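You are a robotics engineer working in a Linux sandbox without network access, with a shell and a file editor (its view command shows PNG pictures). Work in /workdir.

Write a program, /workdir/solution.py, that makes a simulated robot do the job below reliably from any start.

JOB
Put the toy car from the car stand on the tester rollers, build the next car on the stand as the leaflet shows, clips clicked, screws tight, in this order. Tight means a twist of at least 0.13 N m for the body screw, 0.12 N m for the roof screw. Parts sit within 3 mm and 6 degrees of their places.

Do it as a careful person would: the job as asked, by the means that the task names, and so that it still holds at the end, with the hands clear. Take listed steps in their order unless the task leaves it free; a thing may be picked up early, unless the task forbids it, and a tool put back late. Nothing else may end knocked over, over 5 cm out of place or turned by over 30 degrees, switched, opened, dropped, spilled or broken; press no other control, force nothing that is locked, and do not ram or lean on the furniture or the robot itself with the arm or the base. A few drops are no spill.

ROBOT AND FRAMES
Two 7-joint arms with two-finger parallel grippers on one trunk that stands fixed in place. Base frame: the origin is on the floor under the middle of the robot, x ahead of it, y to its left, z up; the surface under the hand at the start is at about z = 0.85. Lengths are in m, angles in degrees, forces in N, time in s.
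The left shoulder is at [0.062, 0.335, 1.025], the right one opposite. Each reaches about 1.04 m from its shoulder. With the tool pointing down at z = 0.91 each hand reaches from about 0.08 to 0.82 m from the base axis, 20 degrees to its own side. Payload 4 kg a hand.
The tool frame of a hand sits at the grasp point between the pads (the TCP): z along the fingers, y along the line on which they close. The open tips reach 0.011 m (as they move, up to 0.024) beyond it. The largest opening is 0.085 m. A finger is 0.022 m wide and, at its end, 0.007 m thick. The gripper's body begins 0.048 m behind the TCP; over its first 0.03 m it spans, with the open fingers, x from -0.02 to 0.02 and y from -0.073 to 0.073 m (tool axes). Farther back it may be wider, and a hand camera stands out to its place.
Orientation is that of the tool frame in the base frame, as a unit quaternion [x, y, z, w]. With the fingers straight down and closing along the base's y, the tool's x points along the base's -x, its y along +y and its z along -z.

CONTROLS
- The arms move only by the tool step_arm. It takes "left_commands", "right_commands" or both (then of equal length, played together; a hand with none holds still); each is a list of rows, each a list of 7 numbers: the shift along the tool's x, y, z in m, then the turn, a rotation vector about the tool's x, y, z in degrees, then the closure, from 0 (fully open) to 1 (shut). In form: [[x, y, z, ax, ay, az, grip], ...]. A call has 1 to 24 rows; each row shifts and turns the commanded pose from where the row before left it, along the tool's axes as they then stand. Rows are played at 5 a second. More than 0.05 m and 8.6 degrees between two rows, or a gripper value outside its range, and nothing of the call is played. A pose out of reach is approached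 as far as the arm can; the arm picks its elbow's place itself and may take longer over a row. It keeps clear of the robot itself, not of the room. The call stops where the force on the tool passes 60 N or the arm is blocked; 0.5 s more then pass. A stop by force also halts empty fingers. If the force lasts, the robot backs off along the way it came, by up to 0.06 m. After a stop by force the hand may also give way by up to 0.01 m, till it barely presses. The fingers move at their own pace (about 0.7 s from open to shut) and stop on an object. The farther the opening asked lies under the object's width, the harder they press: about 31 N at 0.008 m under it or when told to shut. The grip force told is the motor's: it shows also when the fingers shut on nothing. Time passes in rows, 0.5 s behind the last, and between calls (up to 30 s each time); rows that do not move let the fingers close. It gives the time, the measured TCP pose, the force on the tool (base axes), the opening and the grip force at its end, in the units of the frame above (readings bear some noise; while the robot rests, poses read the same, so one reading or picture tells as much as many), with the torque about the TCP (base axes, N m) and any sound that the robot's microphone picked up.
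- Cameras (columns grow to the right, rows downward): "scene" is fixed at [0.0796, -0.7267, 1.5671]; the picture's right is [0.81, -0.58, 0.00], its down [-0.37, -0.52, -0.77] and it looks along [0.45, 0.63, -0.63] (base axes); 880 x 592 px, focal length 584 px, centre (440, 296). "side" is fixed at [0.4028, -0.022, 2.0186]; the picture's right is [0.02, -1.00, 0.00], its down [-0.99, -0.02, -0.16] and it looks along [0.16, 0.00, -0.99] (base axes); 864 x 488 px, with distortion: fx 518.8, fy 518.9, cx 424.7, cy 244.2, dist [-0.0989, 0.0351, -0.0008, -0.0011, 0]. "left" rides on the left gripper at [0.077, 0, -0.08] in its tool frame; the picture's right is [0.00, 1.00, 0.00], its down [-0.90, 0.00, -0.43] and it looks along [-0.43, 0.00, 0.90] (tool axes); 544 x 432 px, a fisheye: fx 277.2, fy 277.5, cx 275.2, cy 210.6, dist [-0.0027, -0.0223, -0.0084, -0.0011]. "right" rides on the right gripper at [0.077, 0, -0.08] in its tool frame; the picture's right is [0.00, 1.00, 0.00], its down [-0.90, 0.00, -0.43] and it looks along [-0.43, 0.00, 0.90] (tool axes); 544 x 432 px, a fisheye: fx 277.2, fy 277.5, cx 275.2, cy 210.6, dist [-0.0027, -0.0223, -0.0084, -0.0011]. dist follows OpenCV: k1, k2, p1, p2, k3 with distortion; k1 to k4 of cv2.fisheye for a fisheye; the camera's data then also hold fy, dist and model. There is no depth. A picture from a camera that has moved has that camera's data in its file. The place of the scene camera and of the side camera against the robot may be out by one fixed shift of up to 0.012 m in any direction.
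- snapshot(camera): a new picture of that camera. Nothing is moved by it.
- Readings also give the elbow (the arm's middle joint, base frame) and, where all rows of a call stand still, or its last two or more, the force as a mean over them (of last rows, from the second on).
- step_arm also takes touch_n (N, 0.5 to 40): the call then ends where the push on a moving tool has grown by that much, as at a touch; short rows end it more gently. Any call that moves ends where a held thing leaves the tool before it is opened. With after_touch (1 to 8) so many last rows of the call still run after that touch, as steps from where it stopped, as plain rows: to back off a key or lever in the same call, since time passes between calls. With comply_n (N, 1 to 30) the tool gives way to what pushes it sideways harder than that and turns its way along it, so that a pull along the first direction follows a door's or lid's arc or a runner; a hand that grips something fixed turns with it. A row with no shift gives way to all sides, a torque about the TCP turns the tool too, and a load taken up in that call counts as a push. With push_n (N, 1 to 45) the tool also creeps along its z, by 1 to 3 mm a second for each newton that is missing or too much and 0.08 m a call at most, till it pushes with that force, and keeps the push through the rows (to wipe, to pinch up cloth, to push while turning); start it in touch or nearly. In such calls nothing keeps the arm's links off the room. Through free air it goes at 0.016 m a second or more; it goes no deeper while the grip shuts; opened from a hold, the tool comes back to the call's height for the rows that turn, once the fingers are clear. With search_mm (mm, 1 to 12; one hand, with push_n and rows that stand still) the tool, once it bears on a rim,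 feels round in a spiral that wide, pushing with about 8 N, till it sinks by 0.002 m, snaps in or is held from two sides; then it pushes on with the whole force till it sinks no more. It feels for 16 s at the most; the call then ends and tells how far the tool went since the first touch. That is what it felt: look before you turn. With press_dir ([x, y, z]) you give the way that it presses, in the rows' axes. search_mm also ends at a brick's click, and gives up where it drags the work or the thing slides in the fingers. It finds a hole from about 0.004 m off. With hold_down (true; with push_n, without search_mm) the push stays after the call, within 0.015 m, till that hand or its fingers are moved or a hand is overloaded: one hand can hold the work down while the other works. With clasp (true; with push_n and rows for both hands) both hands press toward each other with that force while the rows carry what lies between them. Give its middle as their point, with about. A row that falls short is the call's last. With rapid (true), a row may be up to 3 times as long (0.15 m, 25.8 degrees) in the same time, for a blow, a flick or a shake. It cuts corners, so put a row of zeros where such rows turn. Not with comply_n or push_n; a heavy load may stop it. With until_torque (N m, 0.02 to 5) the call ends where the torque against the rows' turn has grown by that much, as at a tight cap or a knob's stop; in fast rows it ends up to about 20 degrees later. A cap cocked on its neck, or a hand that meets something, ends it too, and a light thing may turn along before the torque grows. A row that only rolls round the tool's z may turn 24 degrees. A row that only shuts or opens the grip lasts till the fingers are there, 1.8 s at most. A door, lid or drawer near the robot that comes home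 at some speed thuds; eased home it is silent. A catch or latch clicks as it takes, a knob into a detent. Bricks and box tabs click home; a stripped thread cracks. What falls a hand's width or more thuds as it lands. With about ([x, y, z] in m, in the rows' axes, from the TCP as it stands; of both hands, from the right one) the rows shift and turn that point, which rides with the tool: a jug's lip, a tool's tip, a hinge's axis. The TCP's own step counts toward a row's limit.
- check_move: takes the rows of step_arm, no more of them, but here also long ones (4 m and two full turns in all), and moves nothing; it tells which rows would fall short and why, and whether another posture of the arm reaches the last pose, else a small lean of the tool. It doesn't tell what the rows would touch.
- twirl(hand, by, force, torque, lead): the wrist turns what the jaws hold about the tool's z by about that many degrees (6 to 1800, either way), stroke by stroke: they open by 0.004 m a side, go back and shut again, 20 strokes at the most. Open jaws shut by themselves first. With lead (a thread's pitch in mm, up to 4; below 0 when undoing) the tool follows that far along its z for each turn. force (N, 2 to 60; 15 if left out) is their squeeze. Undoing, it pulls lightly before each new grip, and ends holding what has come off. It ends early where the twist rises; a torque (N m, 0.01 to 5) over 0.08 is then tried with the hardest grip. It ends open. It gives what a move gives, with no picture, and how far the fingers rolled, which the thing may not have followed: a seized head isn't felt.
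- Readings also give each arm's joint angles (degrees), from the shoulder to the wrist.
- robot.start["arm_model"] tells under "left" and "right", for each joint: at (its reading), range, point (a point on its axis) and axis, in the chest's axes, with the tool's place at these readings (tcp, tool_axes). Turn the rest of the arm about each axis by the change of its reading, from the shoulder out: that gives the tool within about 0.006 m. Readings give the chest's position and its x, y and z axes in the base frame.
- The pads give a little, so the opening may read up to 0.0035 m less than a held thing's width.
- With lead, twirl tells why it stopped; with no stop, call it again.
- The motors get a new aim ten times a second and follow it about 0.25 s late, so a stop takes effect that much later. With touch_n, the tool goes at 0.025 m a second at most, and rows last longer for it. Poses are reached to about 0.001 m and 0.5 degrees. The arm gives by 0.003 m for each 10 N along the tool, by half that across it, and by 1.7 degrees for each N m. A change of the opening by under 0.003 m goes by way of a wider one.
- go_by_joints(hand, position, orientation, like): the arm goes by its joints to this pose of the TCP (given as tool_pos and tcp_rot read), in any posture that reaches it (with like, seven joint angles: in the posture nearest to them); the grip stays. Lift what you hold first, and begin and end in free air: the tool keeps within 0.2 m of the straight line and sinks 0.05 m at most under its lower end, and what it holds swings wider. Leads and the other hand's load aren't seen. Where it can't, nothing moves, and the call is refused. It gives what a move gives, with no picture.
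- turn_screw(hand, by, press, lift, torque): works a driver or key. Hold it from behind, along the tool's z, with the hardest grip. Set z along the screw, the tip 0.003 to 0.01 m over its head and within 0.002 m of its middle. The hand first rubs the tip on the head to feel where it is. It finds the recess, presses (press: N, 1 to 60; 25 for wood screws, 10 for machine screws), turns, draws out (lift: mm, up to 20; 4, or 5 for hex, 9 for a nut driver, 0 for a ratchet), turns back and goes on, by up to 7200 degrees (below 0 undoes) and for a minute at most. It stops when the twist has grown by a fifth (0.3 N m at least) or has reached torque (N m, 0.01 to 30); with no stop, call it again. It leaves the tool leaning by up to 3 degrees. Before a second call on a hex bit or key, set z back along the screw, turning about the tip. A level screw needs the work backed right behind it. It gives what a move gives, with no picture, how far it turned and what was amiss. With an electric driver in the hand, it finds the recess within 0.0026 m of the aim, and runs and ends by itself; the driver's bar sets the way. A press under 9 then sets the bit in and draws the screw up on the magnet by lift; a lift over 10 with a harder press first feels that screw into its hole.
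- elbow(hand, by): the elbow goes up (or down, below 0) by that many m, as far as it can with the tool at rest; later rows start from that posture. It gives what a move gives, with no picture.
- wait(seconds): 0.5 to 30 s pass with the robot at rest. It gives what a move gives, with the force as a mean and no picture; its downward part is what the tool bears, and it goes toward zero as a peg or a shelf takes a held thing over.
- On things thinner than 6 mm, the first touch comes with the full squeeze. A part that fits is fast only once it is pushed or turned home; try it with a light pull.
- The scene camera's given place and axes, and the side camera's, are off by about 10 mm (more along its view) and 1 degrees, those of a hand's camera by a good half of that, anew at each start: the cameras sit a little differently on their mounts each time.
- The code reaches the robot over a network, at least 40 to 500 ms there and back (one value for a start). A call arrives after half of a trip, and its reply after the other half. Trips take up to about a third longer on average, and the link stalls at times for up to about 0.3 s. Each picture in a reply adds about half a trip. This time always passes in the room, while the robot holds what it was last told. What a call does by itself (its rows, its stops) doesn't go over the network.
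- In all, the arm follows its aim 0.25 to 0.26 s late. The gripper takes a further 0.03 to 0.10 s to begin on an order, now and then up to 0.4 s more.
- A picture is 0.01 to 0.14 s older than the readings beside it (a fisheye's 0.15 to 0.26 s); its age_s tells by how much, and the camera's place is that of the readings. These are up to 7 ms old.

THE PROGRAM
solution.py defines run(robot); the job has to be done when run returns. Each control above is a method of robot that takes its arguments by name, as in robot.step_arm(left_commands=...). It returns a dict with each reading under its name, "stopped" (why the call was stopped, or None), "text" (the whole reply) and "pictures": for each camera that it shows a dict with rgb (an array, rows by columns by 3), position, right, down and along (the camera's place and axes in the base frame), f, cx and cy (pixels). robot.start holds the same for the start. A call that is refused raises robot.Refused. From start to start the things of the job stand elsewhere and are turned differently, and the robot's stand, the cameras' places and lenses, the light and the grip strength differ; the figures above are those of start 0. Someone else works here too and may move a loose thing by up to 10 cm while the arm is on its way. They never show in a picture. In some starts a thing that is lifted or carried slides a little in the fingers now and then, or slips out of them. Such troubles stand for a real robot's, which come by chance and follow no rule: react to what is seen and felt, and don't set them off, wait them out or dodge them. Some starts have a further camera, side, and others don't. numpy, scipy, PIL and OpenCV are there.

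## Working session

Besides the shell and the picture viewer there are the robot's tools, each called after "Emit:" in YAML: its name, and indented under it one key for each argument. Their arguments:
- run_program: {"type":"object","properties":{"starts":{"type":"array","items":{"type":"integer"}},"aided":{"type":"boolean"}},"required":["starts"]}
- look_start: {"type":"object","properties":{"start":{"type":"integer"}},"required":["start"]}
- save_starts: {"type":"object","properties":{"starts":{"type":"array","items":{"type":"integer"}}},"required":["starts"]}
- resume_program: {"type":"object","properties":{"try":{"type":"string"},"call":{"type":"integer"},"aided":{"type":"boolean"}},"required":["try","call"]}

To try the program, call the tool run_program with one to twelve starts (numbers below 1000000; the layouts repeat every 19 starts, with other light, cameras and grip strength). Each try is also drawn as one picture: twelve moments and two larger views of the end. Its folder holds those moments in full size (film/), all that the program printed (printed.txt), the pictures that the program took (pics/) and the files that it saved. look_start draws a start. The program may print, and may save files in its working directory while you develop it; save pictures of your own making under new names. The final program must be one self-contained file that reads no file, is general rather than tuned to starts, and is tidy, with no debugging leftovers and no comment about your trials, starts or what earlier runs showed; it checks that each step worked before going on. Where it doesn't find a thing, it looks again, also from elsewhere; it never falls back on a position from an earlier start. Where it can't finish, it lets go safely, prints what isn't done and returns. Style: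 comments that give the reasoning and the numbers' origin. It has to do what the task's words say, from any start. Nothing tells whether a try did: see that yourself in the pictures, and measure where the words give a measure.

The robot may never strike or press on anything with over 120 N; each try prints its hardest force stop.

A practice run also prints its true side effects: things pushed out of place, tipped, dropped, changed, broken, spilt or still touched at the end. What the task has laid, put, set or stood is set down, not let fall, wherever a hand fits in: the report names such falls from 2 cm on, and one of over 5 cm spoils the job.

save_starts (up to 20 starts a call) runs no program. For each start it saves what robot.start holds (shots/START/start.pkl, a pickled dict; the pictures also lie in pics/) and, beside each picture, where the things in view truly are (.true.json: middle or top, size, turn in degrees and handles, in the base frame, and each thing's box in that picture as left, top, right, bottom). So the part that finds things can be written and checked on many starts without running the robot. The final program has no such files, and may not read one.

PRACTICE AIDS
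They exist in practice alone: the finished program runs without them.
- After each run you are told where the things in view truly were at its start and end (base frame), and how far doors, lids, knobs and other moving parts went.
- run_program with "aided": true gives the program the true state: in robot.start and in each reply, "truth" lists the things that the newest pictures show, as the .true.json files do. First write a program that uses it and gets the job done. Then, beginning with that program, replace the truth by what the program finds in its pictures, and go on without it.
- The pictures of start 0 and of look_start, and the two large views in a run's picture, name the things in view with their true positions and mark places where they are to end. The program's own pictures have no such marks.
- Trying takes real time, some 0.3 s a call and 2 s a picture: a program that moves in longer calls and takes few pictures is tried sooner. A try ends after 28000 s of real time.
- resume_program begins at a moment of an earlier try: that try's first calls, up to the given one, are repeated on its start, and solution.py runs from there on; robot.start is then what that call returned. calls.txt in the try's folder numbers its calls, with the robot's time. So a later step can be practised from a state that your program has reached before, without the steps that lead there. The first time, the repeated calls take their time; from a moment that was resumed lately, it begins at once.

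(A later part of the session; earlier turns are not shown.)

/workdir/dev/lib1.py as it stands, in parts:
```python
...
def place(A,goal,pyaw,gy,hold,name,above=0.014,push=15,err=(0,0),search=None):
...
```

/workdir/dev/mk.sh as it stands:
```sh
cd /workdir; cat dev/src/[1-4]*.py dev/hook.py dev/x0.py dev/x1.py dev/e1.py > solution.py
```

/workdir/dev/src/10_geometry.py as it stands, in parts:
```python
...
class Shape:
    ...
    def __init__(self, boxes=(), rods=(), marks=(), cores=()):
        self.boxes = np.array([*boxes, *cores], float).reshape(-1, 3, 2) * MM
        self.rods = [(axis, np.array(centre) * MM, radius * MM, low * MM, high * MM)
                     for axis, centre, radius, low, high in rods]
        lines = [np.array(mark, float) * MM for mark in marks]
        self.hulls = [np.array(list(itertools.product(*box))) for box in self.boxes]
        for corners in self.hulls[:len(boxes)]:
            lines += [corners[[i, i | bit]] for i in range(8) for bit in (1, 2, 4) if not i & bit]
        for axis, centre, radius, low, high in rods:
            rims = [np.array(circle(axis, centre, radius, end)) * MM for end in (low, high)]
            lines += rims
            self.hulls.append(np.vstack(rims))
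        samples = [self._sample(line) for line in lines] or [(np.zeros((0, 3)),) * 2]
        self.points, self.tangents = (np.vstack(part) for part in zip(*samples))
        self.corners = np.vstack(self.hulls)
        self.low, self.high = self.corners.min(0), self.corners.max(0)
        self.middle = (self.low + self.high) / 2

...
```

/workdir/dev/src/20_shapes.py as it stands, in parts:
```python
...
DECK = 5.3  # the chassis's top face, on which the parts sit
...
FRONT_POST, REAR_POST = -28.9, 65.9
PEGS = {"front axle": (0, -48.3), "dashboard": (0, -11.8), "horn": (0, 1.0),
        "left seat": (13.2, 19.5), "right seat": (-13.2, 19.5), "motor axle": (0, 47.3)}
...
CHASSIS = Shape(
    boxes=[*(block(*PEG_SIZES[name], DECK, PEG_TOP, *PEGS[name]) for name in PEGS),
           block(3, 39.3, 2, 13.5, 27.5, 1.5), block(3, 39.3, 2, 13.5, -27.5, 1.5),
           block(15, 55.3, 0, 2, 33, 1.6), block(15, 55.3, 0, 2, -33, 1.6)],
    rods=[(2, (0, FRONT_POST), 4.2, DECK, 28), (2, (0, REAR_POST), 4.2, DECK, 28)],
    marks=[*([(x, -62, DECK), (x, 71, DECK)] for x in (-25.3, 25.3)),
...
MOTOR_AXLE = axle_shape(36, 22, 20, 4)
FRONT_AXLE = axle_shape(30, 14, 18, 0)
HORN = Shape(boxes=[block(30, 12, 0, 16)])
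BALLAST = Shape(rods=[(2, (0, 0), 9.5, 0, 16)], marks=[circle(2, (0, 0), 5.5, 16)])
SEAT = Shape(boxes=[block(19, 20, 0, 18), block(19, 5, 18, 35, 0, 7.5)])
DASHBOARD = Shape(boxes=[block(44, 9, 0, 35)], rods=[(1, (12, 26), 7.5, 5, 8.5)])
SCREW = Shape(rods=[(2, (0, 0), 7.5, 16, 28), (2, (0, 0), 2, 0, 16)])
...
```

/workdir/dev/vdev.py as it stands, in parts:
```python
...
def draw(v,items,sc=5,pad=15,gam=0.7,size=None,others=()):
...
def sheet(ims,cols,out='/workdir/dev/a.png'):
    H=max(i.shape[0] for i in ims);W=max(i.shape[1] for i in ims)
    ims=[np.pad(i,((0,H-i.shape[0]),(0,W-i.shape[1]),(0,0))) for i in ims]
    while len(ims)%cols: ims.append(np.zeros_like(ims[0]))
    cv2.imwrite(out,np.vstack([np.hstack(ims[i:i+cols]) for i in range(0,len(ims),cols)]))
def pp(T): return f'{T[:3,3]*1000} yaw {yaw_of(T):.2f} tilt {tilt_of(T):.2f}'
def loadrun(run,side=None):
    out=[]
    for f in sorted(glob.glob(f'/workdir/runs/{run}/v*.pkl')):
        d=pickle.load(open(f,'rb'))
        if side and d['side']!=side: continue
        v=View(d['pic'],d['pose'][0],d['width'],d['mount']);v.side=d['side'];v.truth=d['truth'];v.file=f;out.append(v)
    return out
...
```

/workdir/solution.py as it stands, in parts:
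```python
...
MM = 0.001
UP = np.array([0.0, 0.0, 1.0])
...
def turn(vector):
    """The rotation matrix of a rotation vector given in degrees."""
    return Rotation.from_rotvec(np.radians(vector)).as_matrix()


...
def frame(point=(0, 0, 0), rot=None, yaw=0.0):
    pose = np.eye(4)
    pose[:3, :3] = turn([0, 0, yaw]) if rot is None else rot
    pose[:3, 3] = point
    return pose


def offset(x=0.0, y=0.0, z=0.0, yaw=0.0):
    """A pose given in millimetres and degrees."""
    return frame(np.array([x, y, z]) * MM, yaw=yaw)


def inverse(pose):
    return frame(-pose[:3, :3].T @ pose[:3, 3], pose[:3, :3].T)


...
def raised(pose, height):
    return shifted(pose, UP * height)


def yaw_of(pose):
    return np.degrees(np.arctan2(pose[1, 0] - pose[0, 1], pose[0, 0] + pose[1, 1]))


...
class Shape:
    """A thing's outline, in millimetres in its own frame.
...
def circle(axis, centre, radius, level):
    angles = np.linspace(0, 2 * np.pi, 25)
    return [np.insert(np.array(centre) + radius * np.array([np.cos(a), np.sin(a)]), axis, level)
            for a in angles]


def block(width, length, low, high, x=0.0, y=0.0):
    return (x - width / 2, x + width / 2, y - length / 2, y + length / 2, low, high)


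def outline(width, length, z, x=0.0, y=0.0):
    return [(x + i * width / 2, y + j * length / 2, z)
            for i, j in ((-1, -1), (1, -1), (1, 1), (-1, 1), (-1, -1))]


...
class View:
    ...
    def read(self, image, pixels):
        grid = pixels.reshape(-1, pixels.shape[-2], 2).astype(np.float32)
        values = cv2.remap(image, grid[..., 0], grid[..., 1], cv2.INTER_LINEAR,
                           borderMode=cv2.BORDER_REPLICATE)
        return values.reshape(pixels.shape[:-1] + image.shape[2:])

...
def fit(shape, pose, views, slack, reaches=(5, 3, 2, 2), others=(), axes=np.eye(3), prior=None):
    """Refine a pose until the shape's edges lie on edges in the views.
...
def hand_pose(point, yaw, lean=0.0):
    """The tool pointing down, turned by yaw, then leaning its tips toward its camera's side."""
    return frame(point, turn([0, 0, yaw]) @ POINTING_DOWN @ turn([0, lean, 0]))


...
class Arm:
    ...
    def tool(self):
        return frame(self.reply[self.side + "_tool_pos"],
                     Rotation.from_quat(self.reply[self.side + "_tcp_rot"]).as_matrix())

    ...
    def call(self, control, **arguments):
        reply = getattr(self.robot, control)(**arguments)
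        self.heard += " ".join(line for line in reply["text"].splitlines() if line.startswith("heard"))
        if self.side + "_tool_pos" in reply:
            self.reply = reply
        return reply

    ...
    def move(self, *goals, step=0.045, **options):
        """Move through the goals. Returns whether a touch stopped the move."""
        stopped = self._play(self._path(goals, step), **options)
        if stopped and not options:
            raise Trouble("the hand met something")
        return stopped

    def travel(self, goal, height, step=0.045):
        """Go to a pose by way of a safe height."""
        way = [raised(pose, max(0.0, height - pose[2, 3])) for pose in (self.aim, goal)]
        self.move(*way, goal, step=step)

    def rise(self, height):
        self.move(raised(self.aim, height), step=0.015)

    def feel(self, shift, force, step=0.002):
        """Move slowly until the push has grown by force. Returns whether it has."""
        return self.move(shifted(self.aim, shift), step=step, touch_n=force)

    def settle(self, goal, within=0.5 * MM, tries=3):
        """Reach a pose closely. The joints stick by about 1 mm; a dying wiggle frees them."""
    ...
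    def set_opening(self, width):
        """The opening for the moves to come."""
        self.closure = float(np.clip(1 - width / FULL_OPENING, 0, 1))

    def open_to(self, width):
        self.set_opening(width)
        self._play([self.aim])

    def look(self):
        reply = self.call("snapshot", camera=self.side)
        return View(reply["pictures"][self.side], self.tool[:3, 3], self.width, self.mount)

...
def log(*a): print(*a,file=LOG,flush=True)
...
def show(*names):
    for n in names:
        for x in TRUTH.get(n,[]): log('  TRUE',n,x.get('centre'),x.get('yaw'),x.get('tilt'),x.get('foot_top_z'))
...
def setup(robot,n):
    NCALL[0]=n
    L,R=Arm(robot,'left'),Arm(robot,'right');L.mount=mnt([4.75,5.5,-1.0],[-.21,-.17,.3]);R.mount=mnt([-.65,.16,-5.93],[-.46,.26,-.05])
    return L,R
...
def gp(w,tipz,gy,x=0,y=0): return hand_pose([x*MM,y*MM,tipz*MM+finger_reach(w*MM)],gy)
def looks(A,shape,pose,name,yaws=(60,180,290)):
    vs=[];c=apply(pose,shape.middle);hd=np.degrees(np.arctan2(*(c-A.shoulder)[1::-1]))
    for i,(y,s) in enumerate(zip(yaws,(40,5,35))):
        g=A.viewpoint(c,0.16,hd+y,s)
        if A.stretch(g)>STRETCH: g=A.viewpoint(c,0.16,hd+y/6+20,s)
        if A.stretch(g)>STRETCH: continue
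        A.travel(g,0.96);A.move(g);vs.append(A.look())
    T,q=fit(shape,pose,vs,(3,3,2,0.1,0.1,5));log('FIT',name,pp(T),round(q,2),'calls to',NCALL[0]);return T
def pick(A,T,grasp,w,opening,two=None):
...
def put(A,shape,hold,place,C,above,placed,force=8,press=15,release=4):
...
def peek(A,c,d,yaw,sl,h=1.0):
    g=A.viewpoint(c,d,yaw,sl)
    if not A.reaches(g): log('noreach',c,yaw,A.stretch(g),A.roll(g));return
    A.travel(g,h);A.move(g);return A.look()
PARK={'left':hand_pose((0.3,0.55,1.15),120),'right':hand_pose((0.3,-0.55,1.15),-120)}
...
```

View /workdir/dev/a.png

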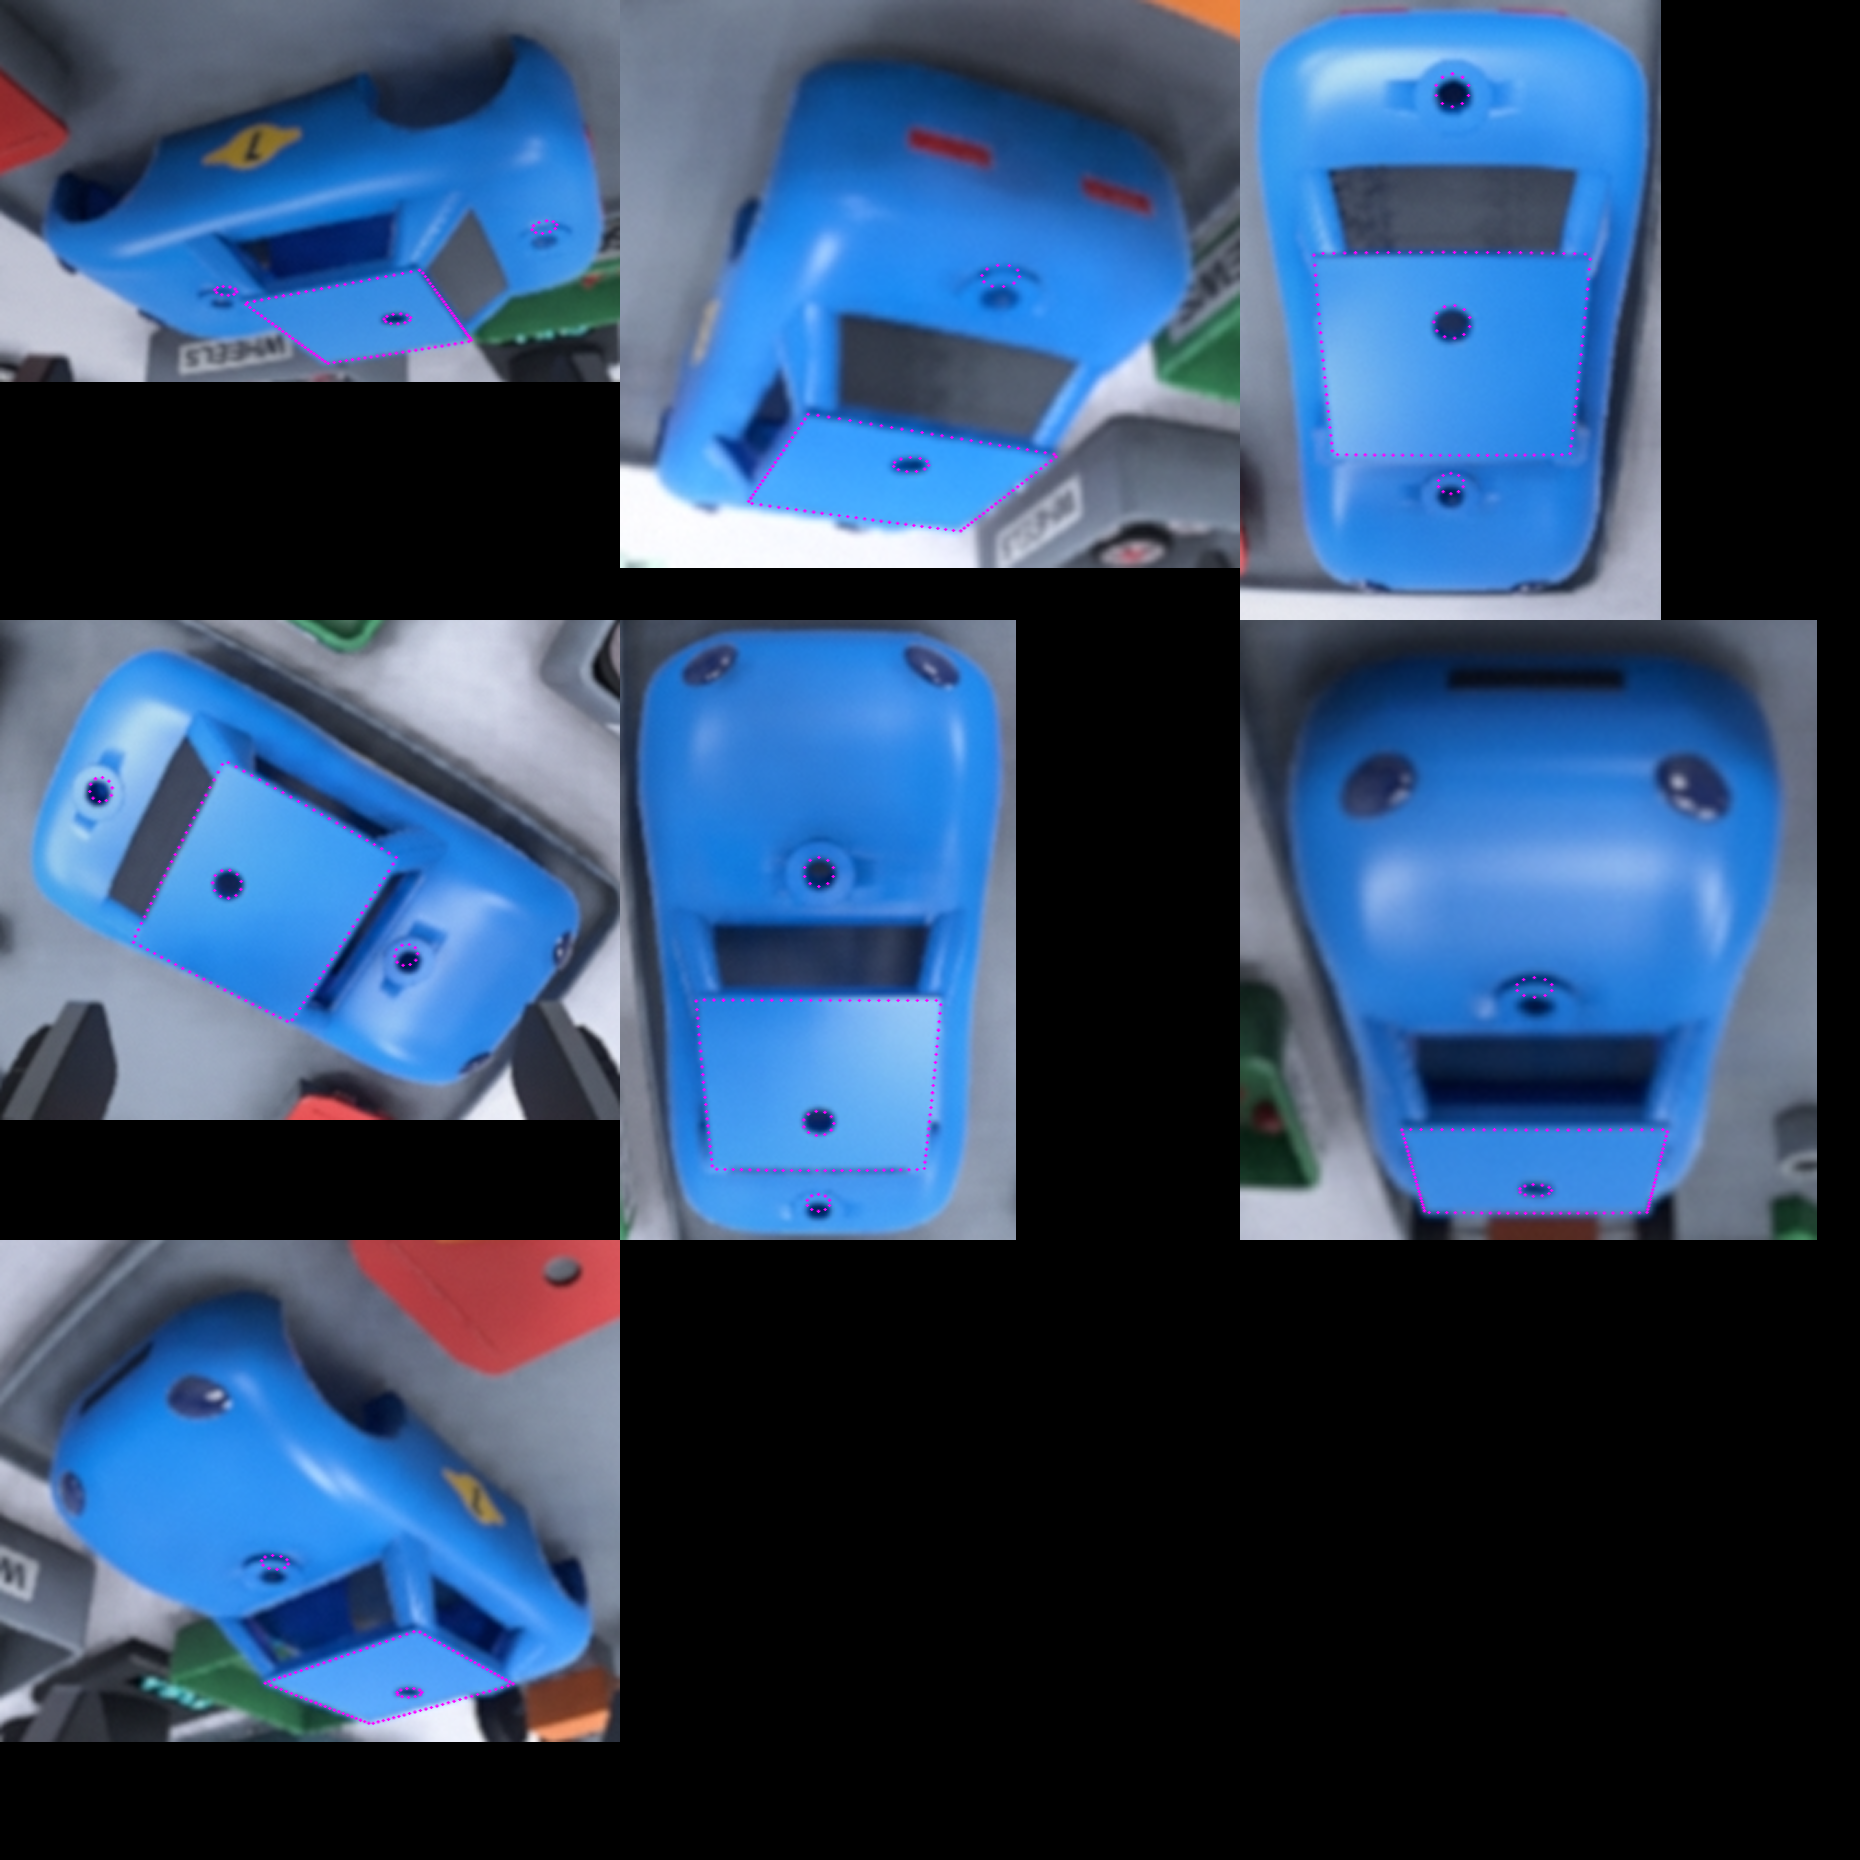

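```bash
cd /workdir; sed -i 's/self.corners = np.vstack(self.hulls)/self.corners = np.vstack(self.hulls or lines)/' dev/src/10_geometry.py; python3 dev/t1.py
```

```text
[ 490.99 -215.78  853.91] yaw -0.17 tilt 0.06 0.7007774250560648
-29 37 2.8 [-0.03  0.21  0.5 ] 0.7
-29 37 3.3 [-0.03  0.15  0.48] 0.79
66 36 2.8 [-0.14  0.33  1.14] 0.61
66 36 3.3 [-0.12  0.08  1.27] 0.73
24.5 51 2.8 [ 0.47  0.06 -0.11] 0.69
24.5 51 3.3 [-0.13  0.17  0.06] 0.93
rear win low -x (array([-23.94,  50.65,  37.3 ]), np.float64(1.1))
rear win low +x (array([24.69, 50.46, 36.79]), np.float64(1.0))
front win low -x (array([-24.04, -17.56,  36.42]), np.float64(0.3))
front win low +x (array([ 23.15, -18.29,  36.72]), np.float64(0.7))
lamp -x (array([-23.96, -74.41,  25.42]), np.float64(0.5))
lamp +x (array([ 23.37, -74.46,  25.63]), np.float64(0.3))
grille +x top (array([ 13.05, -81.81,  11.41]), np.float64(0.2)) -x (array([-14.26, -81.59,  10.43]), np.float64(0.7))
arch rear front corner (array([-37.55,  32.65,   0.98]), np.float64(0.1))
bottom [-36.87 -30.43   0.  ]
bottom [-36.44  32.24   0.  ]
bottom [-35.84  71.25   0.  ]
bottom [-34.29 -69.47   0.  ]
bottom [-37.31   6.22   0.  ]
sil [-44.16  59.82  10.  ] [-41.52  61.29  20.  ]
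sil [45.4  60.15 10.  ] [42.57 61.6  20.  ]
sil [-42.18  37.55  10.  ] [-39.66  40.38  20.  ]
sil [45.61 37.89 10.  ] [42.77 40.69 20.  ]
sil [ 43.75 -54.3   10.  ] [ 41.19 -55.3   20.  ]
sil [-44.31 -54.55  10.  ] [-41.73 -55.54  20.  ]
sil [ 43.78 -15.2   10.  ] [ 41.21 -18.49  20.  ]
sil [-45.13 -15.44  10.  ] [-42.49 -18.71  20.  ]
sil [ -0.18 -81.97  10.  ] [ -0.17 -81.35  20.  ]
sil [-0.33 81.6  10.  ] [-0.37 81.74 20.  ]
sil [ 32.96 -80.54  10.  ] [ 31.03 -80.01  20.  ]
sil [-34.55 -80.84  10.  ] [-32.53 -80.29  20.  ]
[ 334.1  -286.47  849.86] yaw 73.86 tilt 0.01
[493.48 277.62 849.55] yaw 0.00 tilt 0.01
```

View /workdir/dev/a.png

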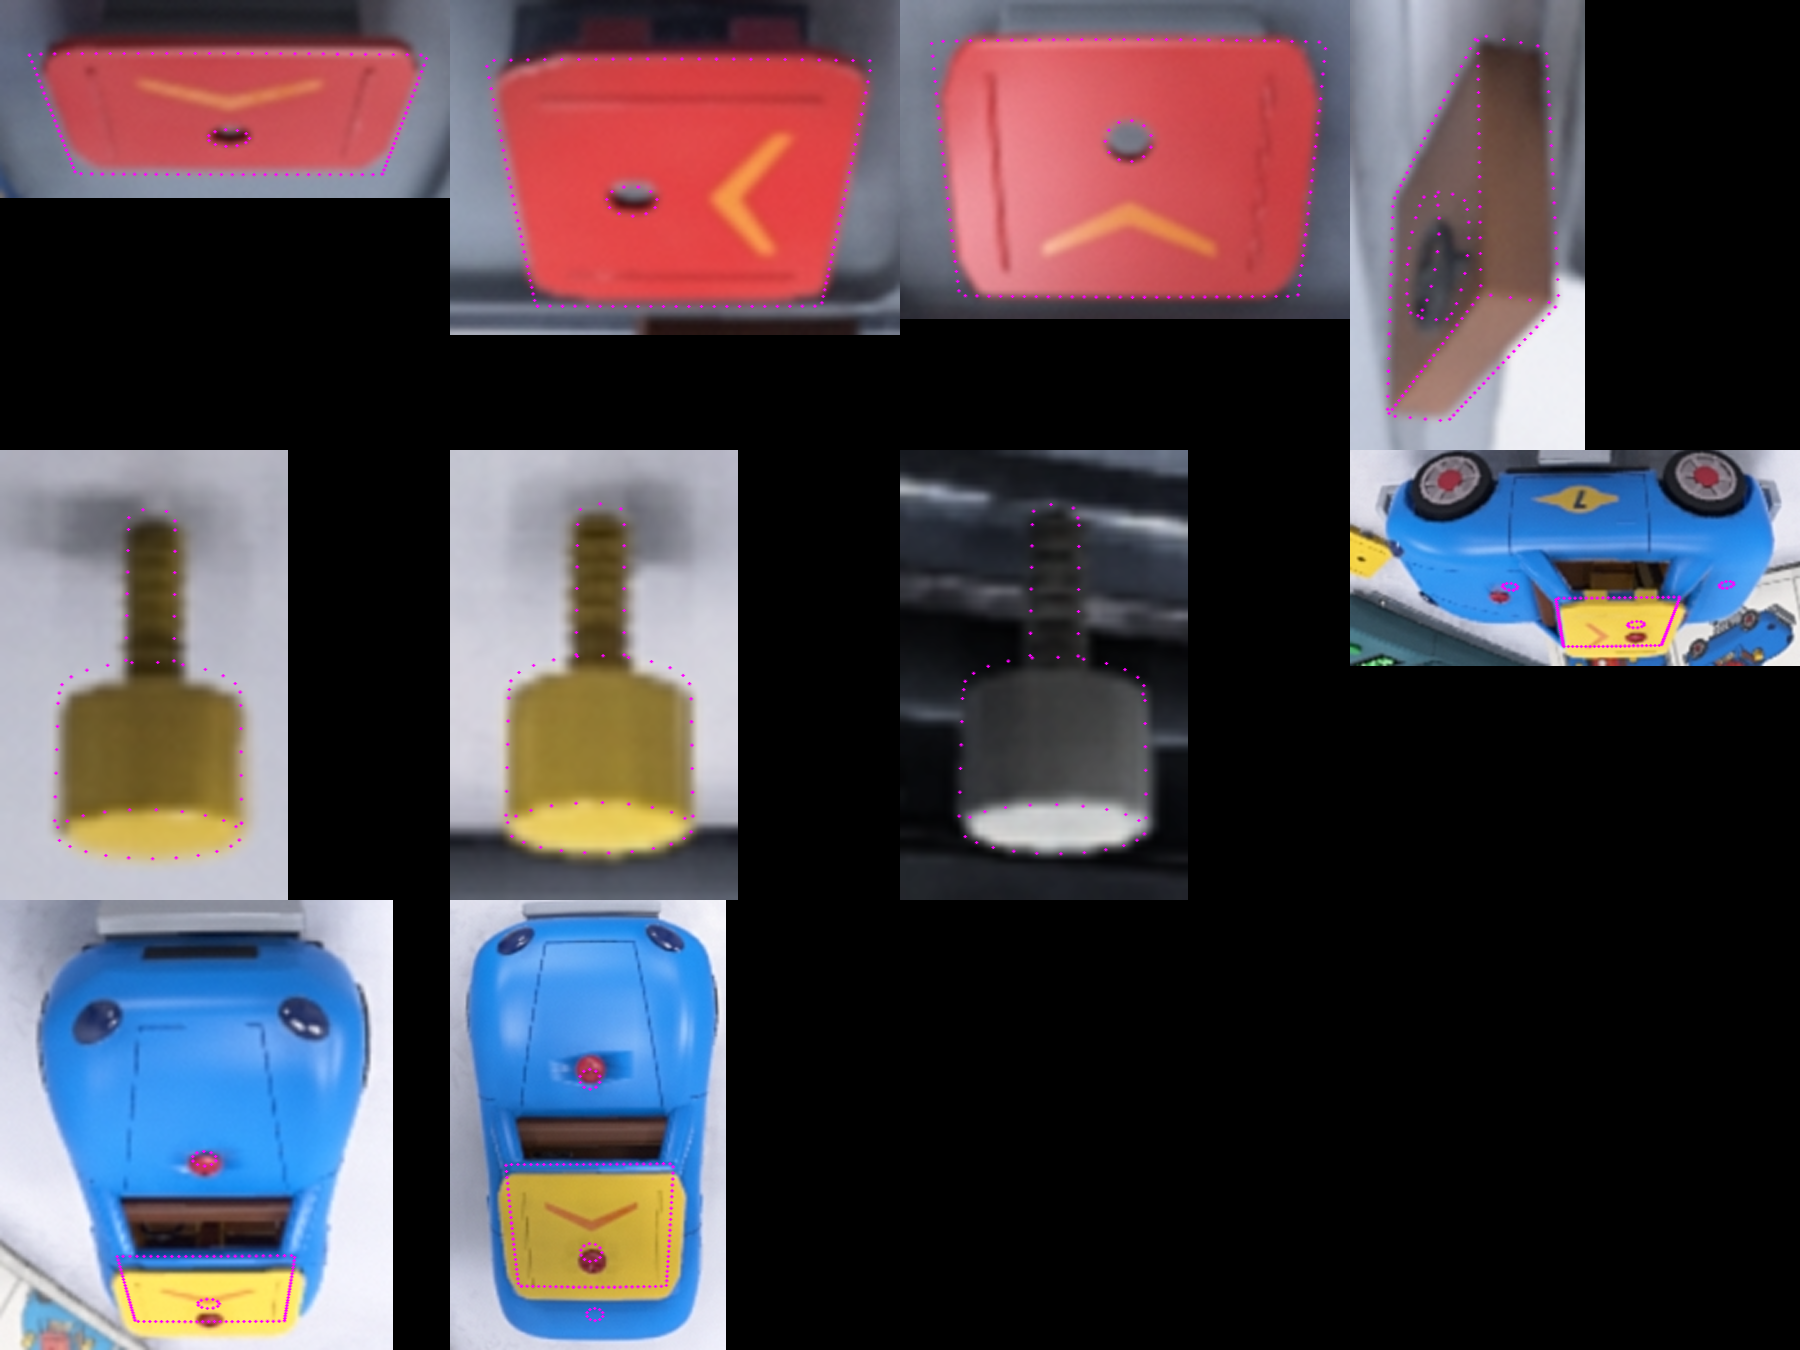

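```bash
cd /workdir; python3 - <<'EOF'
p='/workdir/dev/src/20_shapes.py';s=open(p).read()
s=s[:s.index('DASHBOARD = ')]+'''DASHBOARD = Shape(boxes=[block(44, 9, 0, 35)], rods=[(1, (12, 27.5), 7, 6, 8.5)])
SCREW = Shape(rods=[(2, (0, 0), 7.5, 17, 28), (2, (0, 0), 2.4, 0.5, 17)])
ROOF = Shape(marks=[*([(x, -15, 7), (x, 15, 7)] for x in (-28.3, 28.3)),
                    *([(-21, y, 7), (21, y, 7)] for y in (-22.6, 22.6)),
                    circle(2, (0, 6.4), 3.3, 7), [(-15, -14.5, 7), (0, -7.5, 7), (15, -14.5, 7)]],
             cores=[block(56.6, 45, 4.5, 7), block(56.6, 30, 0, 7)])

BOSS_TOP, CABIN_TOP, ROOF_HOLE = 37.5, 51.0, 24.6
BODY_MARKS = [[(-24, -18, 36.6), (24, -18, 36.6)], [(-24, 50.6, 37), (24, 50.6, 37)],
              *([(x, -55, 19), (x, 58, 19)] for x in (-41.5, 41.5)),
              *([(-22, y, 14), (22, y, 14)] for y in (-81.7, 81.7))]
BODY_CORES = [block(51, 45.5, 36, CABIN_TOP, 0, 15.9), block(76, 156, 0, 24), block(60, 130, 24, 35, 0, 6)]
BODY = Shape(marks=[*BODY_MARKS, outline(51, 45.5, CABIN_TOP, 0, 15.9), circle(2, (0, ROOF_HOLE), 3.3, CABIN_TOP),
                    *(circle(2, (0, y), 3.3, BOSS_TOP) for y in (FRONT_POST, REAR_POST))],
             cores=BODY_CORES)
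'''
open(p,'w').write(s)
EOF
cat > dev/t1.py <<'EOF'
exec(open('/workdir/dev/vdev.py').read())
vs=loadrun('015_start10');B=frame([0.491,-0.215,0.854])
B,q=fit(BODY,B,vs[:7],(3,3,2,.1,.1,3));print(pp(B),q)
for v in vs[:7]: T,q=fit(BODY,B,[v],(3,3,.2,.1,.1,3));print('  ',pp(inverse(B)@T),round(q,2))
RF,q=fit(ROOF,frame([0.399,-0.2725,0.866]),vs[7:10],(3,3,2,.1,.1,3));print(pp(RF),q)
ims=[draw(vs[k],[(BODY,B)],size=420,pad=8,gam=1) for k in (0,2,3,4,6)]+[draw(v,[(ROOF,RF)],size=420,pad=8,gam=1) for v in vs[7:10]]
sheet(ims,4)
EOF
python3 dev/t1.py
cat > dev/e1.py <<'EOF'
def full(*names):
    for n in names:
        for x in TRUTH.get(n,[]): log('  TRUE',{k:v for k,v in x.items() if k not in('box','size','handles')})
def tw(A,**k):
    A.call('twirl',hand=A.side,**k);A.aim=A.tool;A.set_opening(A.width);log('   j',A.reply[A.side+'_joint angles'])
def run(robot):
    L,R=setup(robot,259);L.closure=1-L.width/0.085
    C=frame([0.6355,0.2919,0.8882],yaw=-34.5)
    placed=[(s,offset(*xy,DECK)) for s,xy in [(MOTOR_AXLE,PEGS['motor axle']),(FRONT_AXLE,PEGS['front axle']),(HORN,PEGS['horn']),(BALLAST,(0,FRONT_POST)),(SEAT,PEGS['left seat'])]]
    for name,shape,T,g,w,op,two,xy,tn in [
        ('seat',SEAT,frame([0.324,-0.18,0.85],yaw=-28),gp(5,22,180,0,7.5),5,16,None,PEGS['right seat'],'bucket seat'),
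        ('dash',DASHBOARD,frame([0.3341,-0.2865,0.85],yaw=73.8),gp(44,18,90),44,54,None,PEGS['dashboard'],'dashboard')]:
        log('==',name)
        if name=='seat': T=looks(L,shape,T,name,(60,180))
        hold=pick(L,T,g,w,op,two)
        pl=offset(*xy,DECK)
        C=put(L,shape,hold,pl,C,9,placed,release=5);placed.append((shape,pl));show(tn,'chassis')
    L.set_opening(0.06)
    vs=[peek(L,C[:3,3]+[0,0,0.01],d,y,sl) for y,sl,d in [(55,25,0.15),(145,40,0.16),(325,40,0.16)]];vs=[v for v in vs if v]
    C,q=fit(CHASSIS,C,vs,(2,2,0.5,0.05,0.05,1),others=[(s,C@p) for s,p in placed]);log('chassis',pp(C),q)
    L.travel(PARK['left'],1.0)
    log('== body')
    B=frame([0.491,-0.2158,0.854],yaw=-0.1);g=hand_pose([0,0.006,0.0615],270,45);G=B@g
    R.set_opening(0.066);R.travel(raised(G,0.05),1.05);R.move(R.aim);v=R.look()
    R.settle(raised(G,0.02));R.feel(-UP*0.02,5,0.004);R.open_to(0);v=R.look();hold=inverse(v.tool)@B;R.rise(0.06)
    G=C@offset(0,0,2)@inverse(hold)
    R.travel(raised(G,0.055),1.02,0.035);R.settle(raised(G,0.045),tries=1);v=R.look()
    P,q=fit(BODY,v.tool@hold,[v],(1,1,1,1,2,1),axes=v.tool[:3,:3],reaches=(3,2,2));log('inhand',pp(inverse(v.tool@hold)@P),q)
    R.settle(raised(G,0.030),tries=2)
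    for f in (4,10,20,30):
        R.feel(-UP*(R.tool[2,3]-G[2,3]+0.008),f,0.002);log('  ERR',pp(inverse(C@offset(0,0,2))@R.tool@hold))
    R.look();full('body shell','chassis');R.open_to(0.064);R.rise(0.06);R.move(R.aim);R.look();full('body shell','chassis')
    R.travel(PARK['right'],1.03)
    B=C@offset(0,0,2)
    def body(B):
        L.set_opening(0.06)
        vs=[peek(L,B[:3,3]+[0,0,0.04],d,y,sl,1.02) for y,sl,d in [(55,20,0.16),(145,30,0.16)]];vs=[v for v in vs if v]
        B,q=fit(BODY,B,vs,(3,3,1.5,0.3,0.3,3));log('body',pp(B),q);return B
    def screw(S,place,own):
        S=looks(L,SCREW,S,'screw',(60,180))
        S=frame(S[:3,3],yaw=yaw_of(place));hold=pick(L,S,gp(15,20,90),15,28)
        G=place@inverse(hold)
        L.travel(raised(G,0.03),1.02,0.035);L.settle(raised(G,0.020),tries=1);v=L.look()
        for dx,dy in [(0,0),(0,1),(0,-1),(1,0),(-1,0)]:
            L.settle(raised(place@offset(dx,dy)@inverse(hold),0.020),0.4*MM)
            L.feel(-UP*0.022,4,0.002);e=(inverse(place)@L.tool@hold)[:3,3]*1000;log('  ERR',e)
            if e[2]<12: break
            L.rise(0.004)
        L.look();full('body screw','roof screw')
        if not own:
            tw(L,by=1500,force=15,torque=0.16,lead=2);L.look();full('body screw','roof screw','body shell')
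        else:
            L.open_to(0.022);z0=L.tool[2,3];mid=L.aim
            for k in range(26):
                L.move(raised(mid,L.tool[2,3]-z0)@frame(rot=turn([0,0,-28])))
                tw(L,by=56,force=15,torque=0.16,lead=2)
                if k%6==0: L.look();full('body screw')
                if 'twist' in L.reply['text'] and k>8 and 'no ' not in L.reply['text'][-200:]: break
            L.look();full('body screw','body shell')
        L.rise(0.05);L.look()
    B=body(B);log('== rear screw')
    screw(frame([0.4935,0.2776,0.85]),B@offset(0,REAR_POST,BOSS_TOP-17),False)
    B=body(B);log('== front screw')
    screw(frame([0.523,0.054,0.854]),B@offset(0,FRONT_POST,BOSS_TOP-17),True)
    B=body(B);L.travel(PARK['left'],1.03)
    log('== roof')
    F=frame([0.399,-0.2725,0.866]);g=hand_pose([0,-0.006,0.0185],270,45);G=F@g
    R.set_opening(0.07);R.travel(raised(G,0.05),1.05);R.move(R.aim);v=R.look();F,q=fit(ROOF,F,[v],(2,2,0.3,.1,.1,2));log(pp(F),q);G=F@g
    R.settle(raised(G,0.015));R.feel(-UP*0.015,5,0.004);R.open_to(0);v=R.look();hold=inverse(v.tool)@F;R.rise(0.06)
    pl=B@offset(0,ROOF_HOLE-6.4,46.5);G=pl@inverse(hold)
    R.travel(raised(G,0.03),1.03,0.035);R.settle(raised(G,0.012),tries=2);R.look()
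    for f in (4,10,20):
        R.feel(-UP*(R.tool[2,3]-G[2,3]+0.006),f,0.0015);log('  ERR',pp(inverse(pl)@R.tool@hold))
    R.look();R.open_to(0.066);R.rise(0.06);R.move(R.aim);R.look();full('roof panel','body shell')
    R.travel(PARK['right'],1.03)
    L.set_opening(0.06)
    vs=[peek(L,B[:3,3]+[0,0,0.04],d,y,sl,1.02) for y,sl,d in [(55,20,0.16),(145,40,0.16)]];vs=[v for v in vs if v]
    F,q=fit(ROOF,pl,vs,(3,3,2,0.5,0.5,3));log('roof',pp(F),q,pp(inverse(B)@F))
    log('== roof screw')
    screw(frame([0.328,0.119,0.85]),F@offset(0,6.4,7-17),False)
    for y,sl,d in [(55,20,0.16),(145,50,0.18)]: peek(L,B[:3,3]+[0,0,0.04],d,y,sl,1.04)
    full('chassis','body shell','roof panel','roof screw','body screw')
    print(time.time()-T0)
EOF
sh dev/mk.sh; python3 -c "import ast;ast.parse(open('/workdir/solution.py').read())"
```

```text
[ 490.87 -215.66  853.91] yaw -0.20 tilt 0.03 0.5466054998891106
   [-0.38  0.03  0.11] yaw 0.03 tilt 0.03 0.52
   [-0.43  0.21  0.06] yaw -0.14 tilt 0.00 0.5
   [0.25 0.09 0.12] yaw 0.11 tilt 0.01 0.52
   [-0.18  0.25 -0.1 ] yaw -0.08 tilt 0.02 0.53
   [-0.01 -0.02 -0.1 ] yaw 0.02 tilt 0.01 0.61
   [ 0.13 -0.51  0.18] yaw -0.12 tilt 0.03 0.63
   [ 0.29 -0.24  0.03] yaw 0.68 tilt 0.02 0.61
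[ 399.16 -272.86  865.25] yaw -0.01 tilt 0.01 0.7514586181130548
```

View /workdir/dev/a.png

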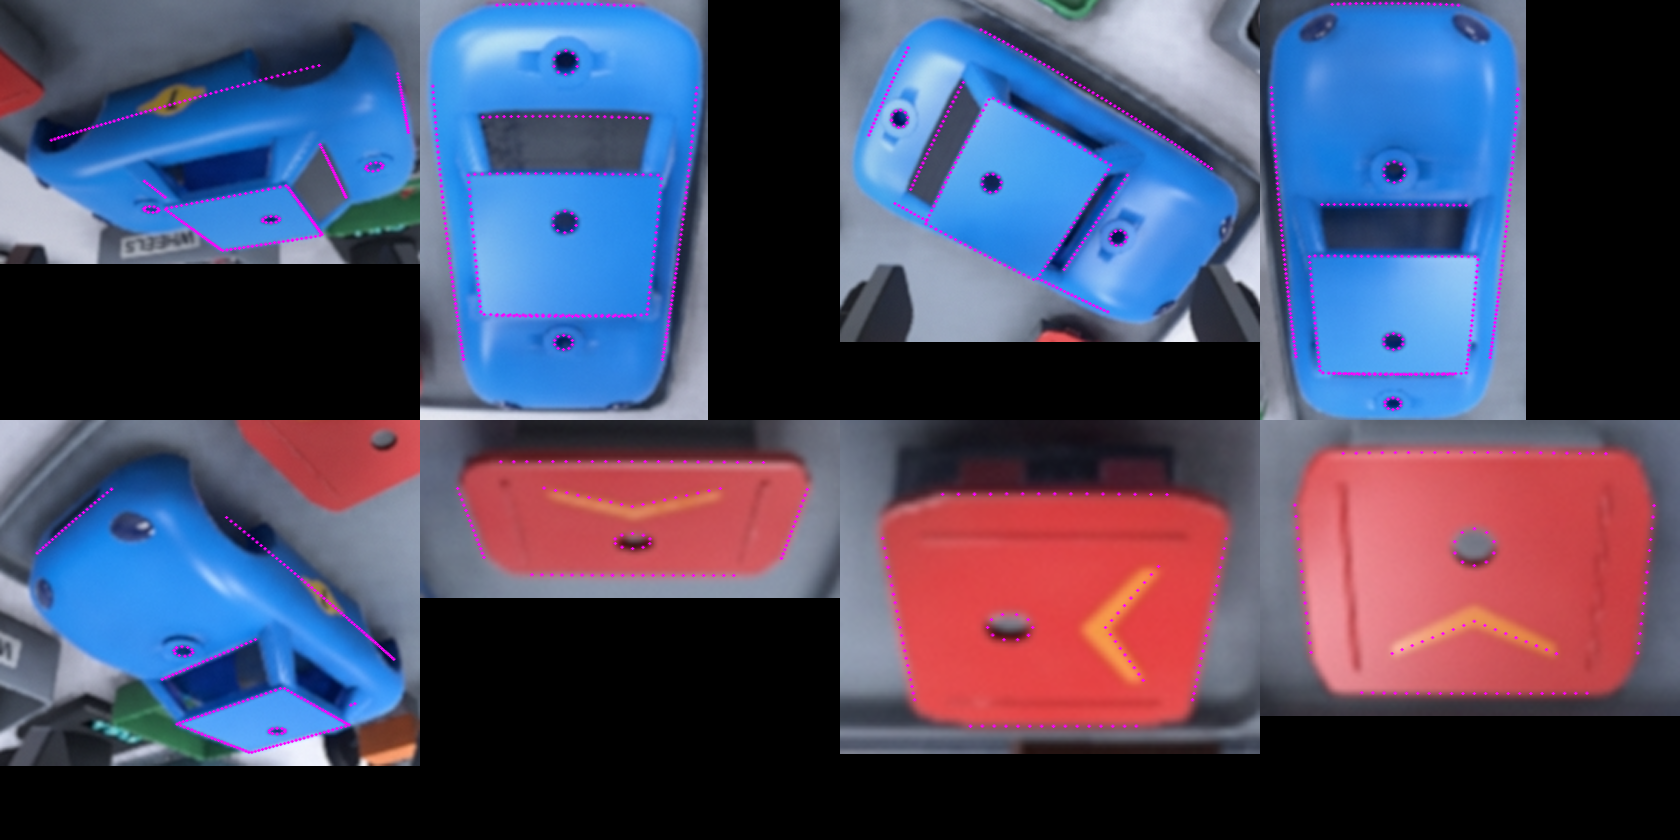

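Emit:
resume_program:
  try: "012_start10"
  call: 259
  aided: true

```text
start 10: the program ran to its end; ended at 1193 s after 264 calls; force stops 0; side effects: none; picture: runs/016_start10/film.png
truly, at the start (base frame, m): toy car middle [0.637, 0.292, 0.915], turned -35.0 degrees; tester rollers top [0.835, -0.015, 0.899], turned -90.0 degrees; chassis middle [0.399, 0.085, 0.878], turned 0.0 degrees; ballast weight middle [0.41, -0.119, 0.862], turned 65.0 degrees; body shell middle [0.491, -0.215, 0.88], turned 0.0 degrees; front axle middle [0.489, -0.01, 0.878], turned 0.0 degrees; motor axle middle [0.489, -0.075, 0.879], turned 0.0 degrees; dashboard middle [0.332, -0.286, 0.867], turned 73.0 degrees; horn unit middle [0.394, -0.043, 0.862], turned -51.0 degrees; bucket seat middle [0.319, -0.087, 0.867], turned -62.0 degrees; bucket seat middle [0.324, -0.18, 0.867], turned -28.0 degrees; roof panel middle [0.399, -0.273, 0.869], turned 0.0 degrees; body screw middle [0.493, 0.278, 0.864], turned -23.0 degrees; body screw middle [0.523, 0.054, 0.868], turned 85.0 degrees; roof screw middle [0.328, 0.119, 0.864], turned 10.0 degrees; direction switch middle [0.665, -0.165, 1.039], slid to -0.005 (shut -0.005, open 0.005)
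truly, at the end (base frame, m): toy car middle [0.834, -0.013, 0.934], turned -89.0 degrees; tester rollers top [0.835, -0.015, 0.899], turned -90.0 degrees; chassis middle [0.638, 0.294, 0.902], turned -37.0 degrees; ballast weight middle [0.619, 0.27, 0.9], turned 31.0 degrees; body shell middle [0.638, 0.294, 0.916], turned -38.0 degrees; front axle middle [0.608, 0.254, 0.902], turned -37.0 degrees; motor axle middle [0.666, 0.331, 0.903], turned -37.0 degrees; dashboard middle [0.631, 0.285, 0.91], turned -37.0 degrees; horn unit middle [0.638, 0.294, 0.901], turned -36.0 degrees; bucket seat middle [0.66, 0.301, 0.91], turned -37.0 degrees; bucket seat middle [0.638, 0.317, 0.91], turned -36.0 degrees; roof panel middle [0.649, 0.308, 0.941], turned -38.0 degrees; body screw middle [0.556, 0.361, 0.857], turned -53.0 degrees; body screw middle [0.62, 0.27, 0.926], turned 69.0 degrees; roof screw middle [0.653, 0.313, 0.944], turned 140.0 degrees; motor axle left wheel middle [0.698, 0.312, 0.897], turned to 0.2 degrees (shut 0.0, open 360.0)
truly, parts that move: direction switch slides from -5 (shut) to 5 (open) mm: -5 at the start, -5 to -5 on the way, -5 at the end; motor axle left wheel turns from 0 (shut) to 360 (open) degrees: 0 at the start, 0 to 0.2 on the way, 0.2 at the end; motor axle right wheel turns from 0 (shut) to 360 (open) degrees: 0 at the start, 0 to 0.2 on the way, 0.2 at the end; top drawer slides from 0 (shut) to 380 (open) mm: 0 at the start, 0 to 0 on the way, 0 at the end; front axle left wheel turns from 0 (shut) to 360 (open) degrees: -0.4 at the start, -0.4 to -0.1 on the way, -0.1 at the end; front axle right wheel turns from 0 (shut) to 360 (open) degrees: -0.1 at the start, -0.1 to 0.2 on the way, 0.2 at the end
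2069.8259115219116
```

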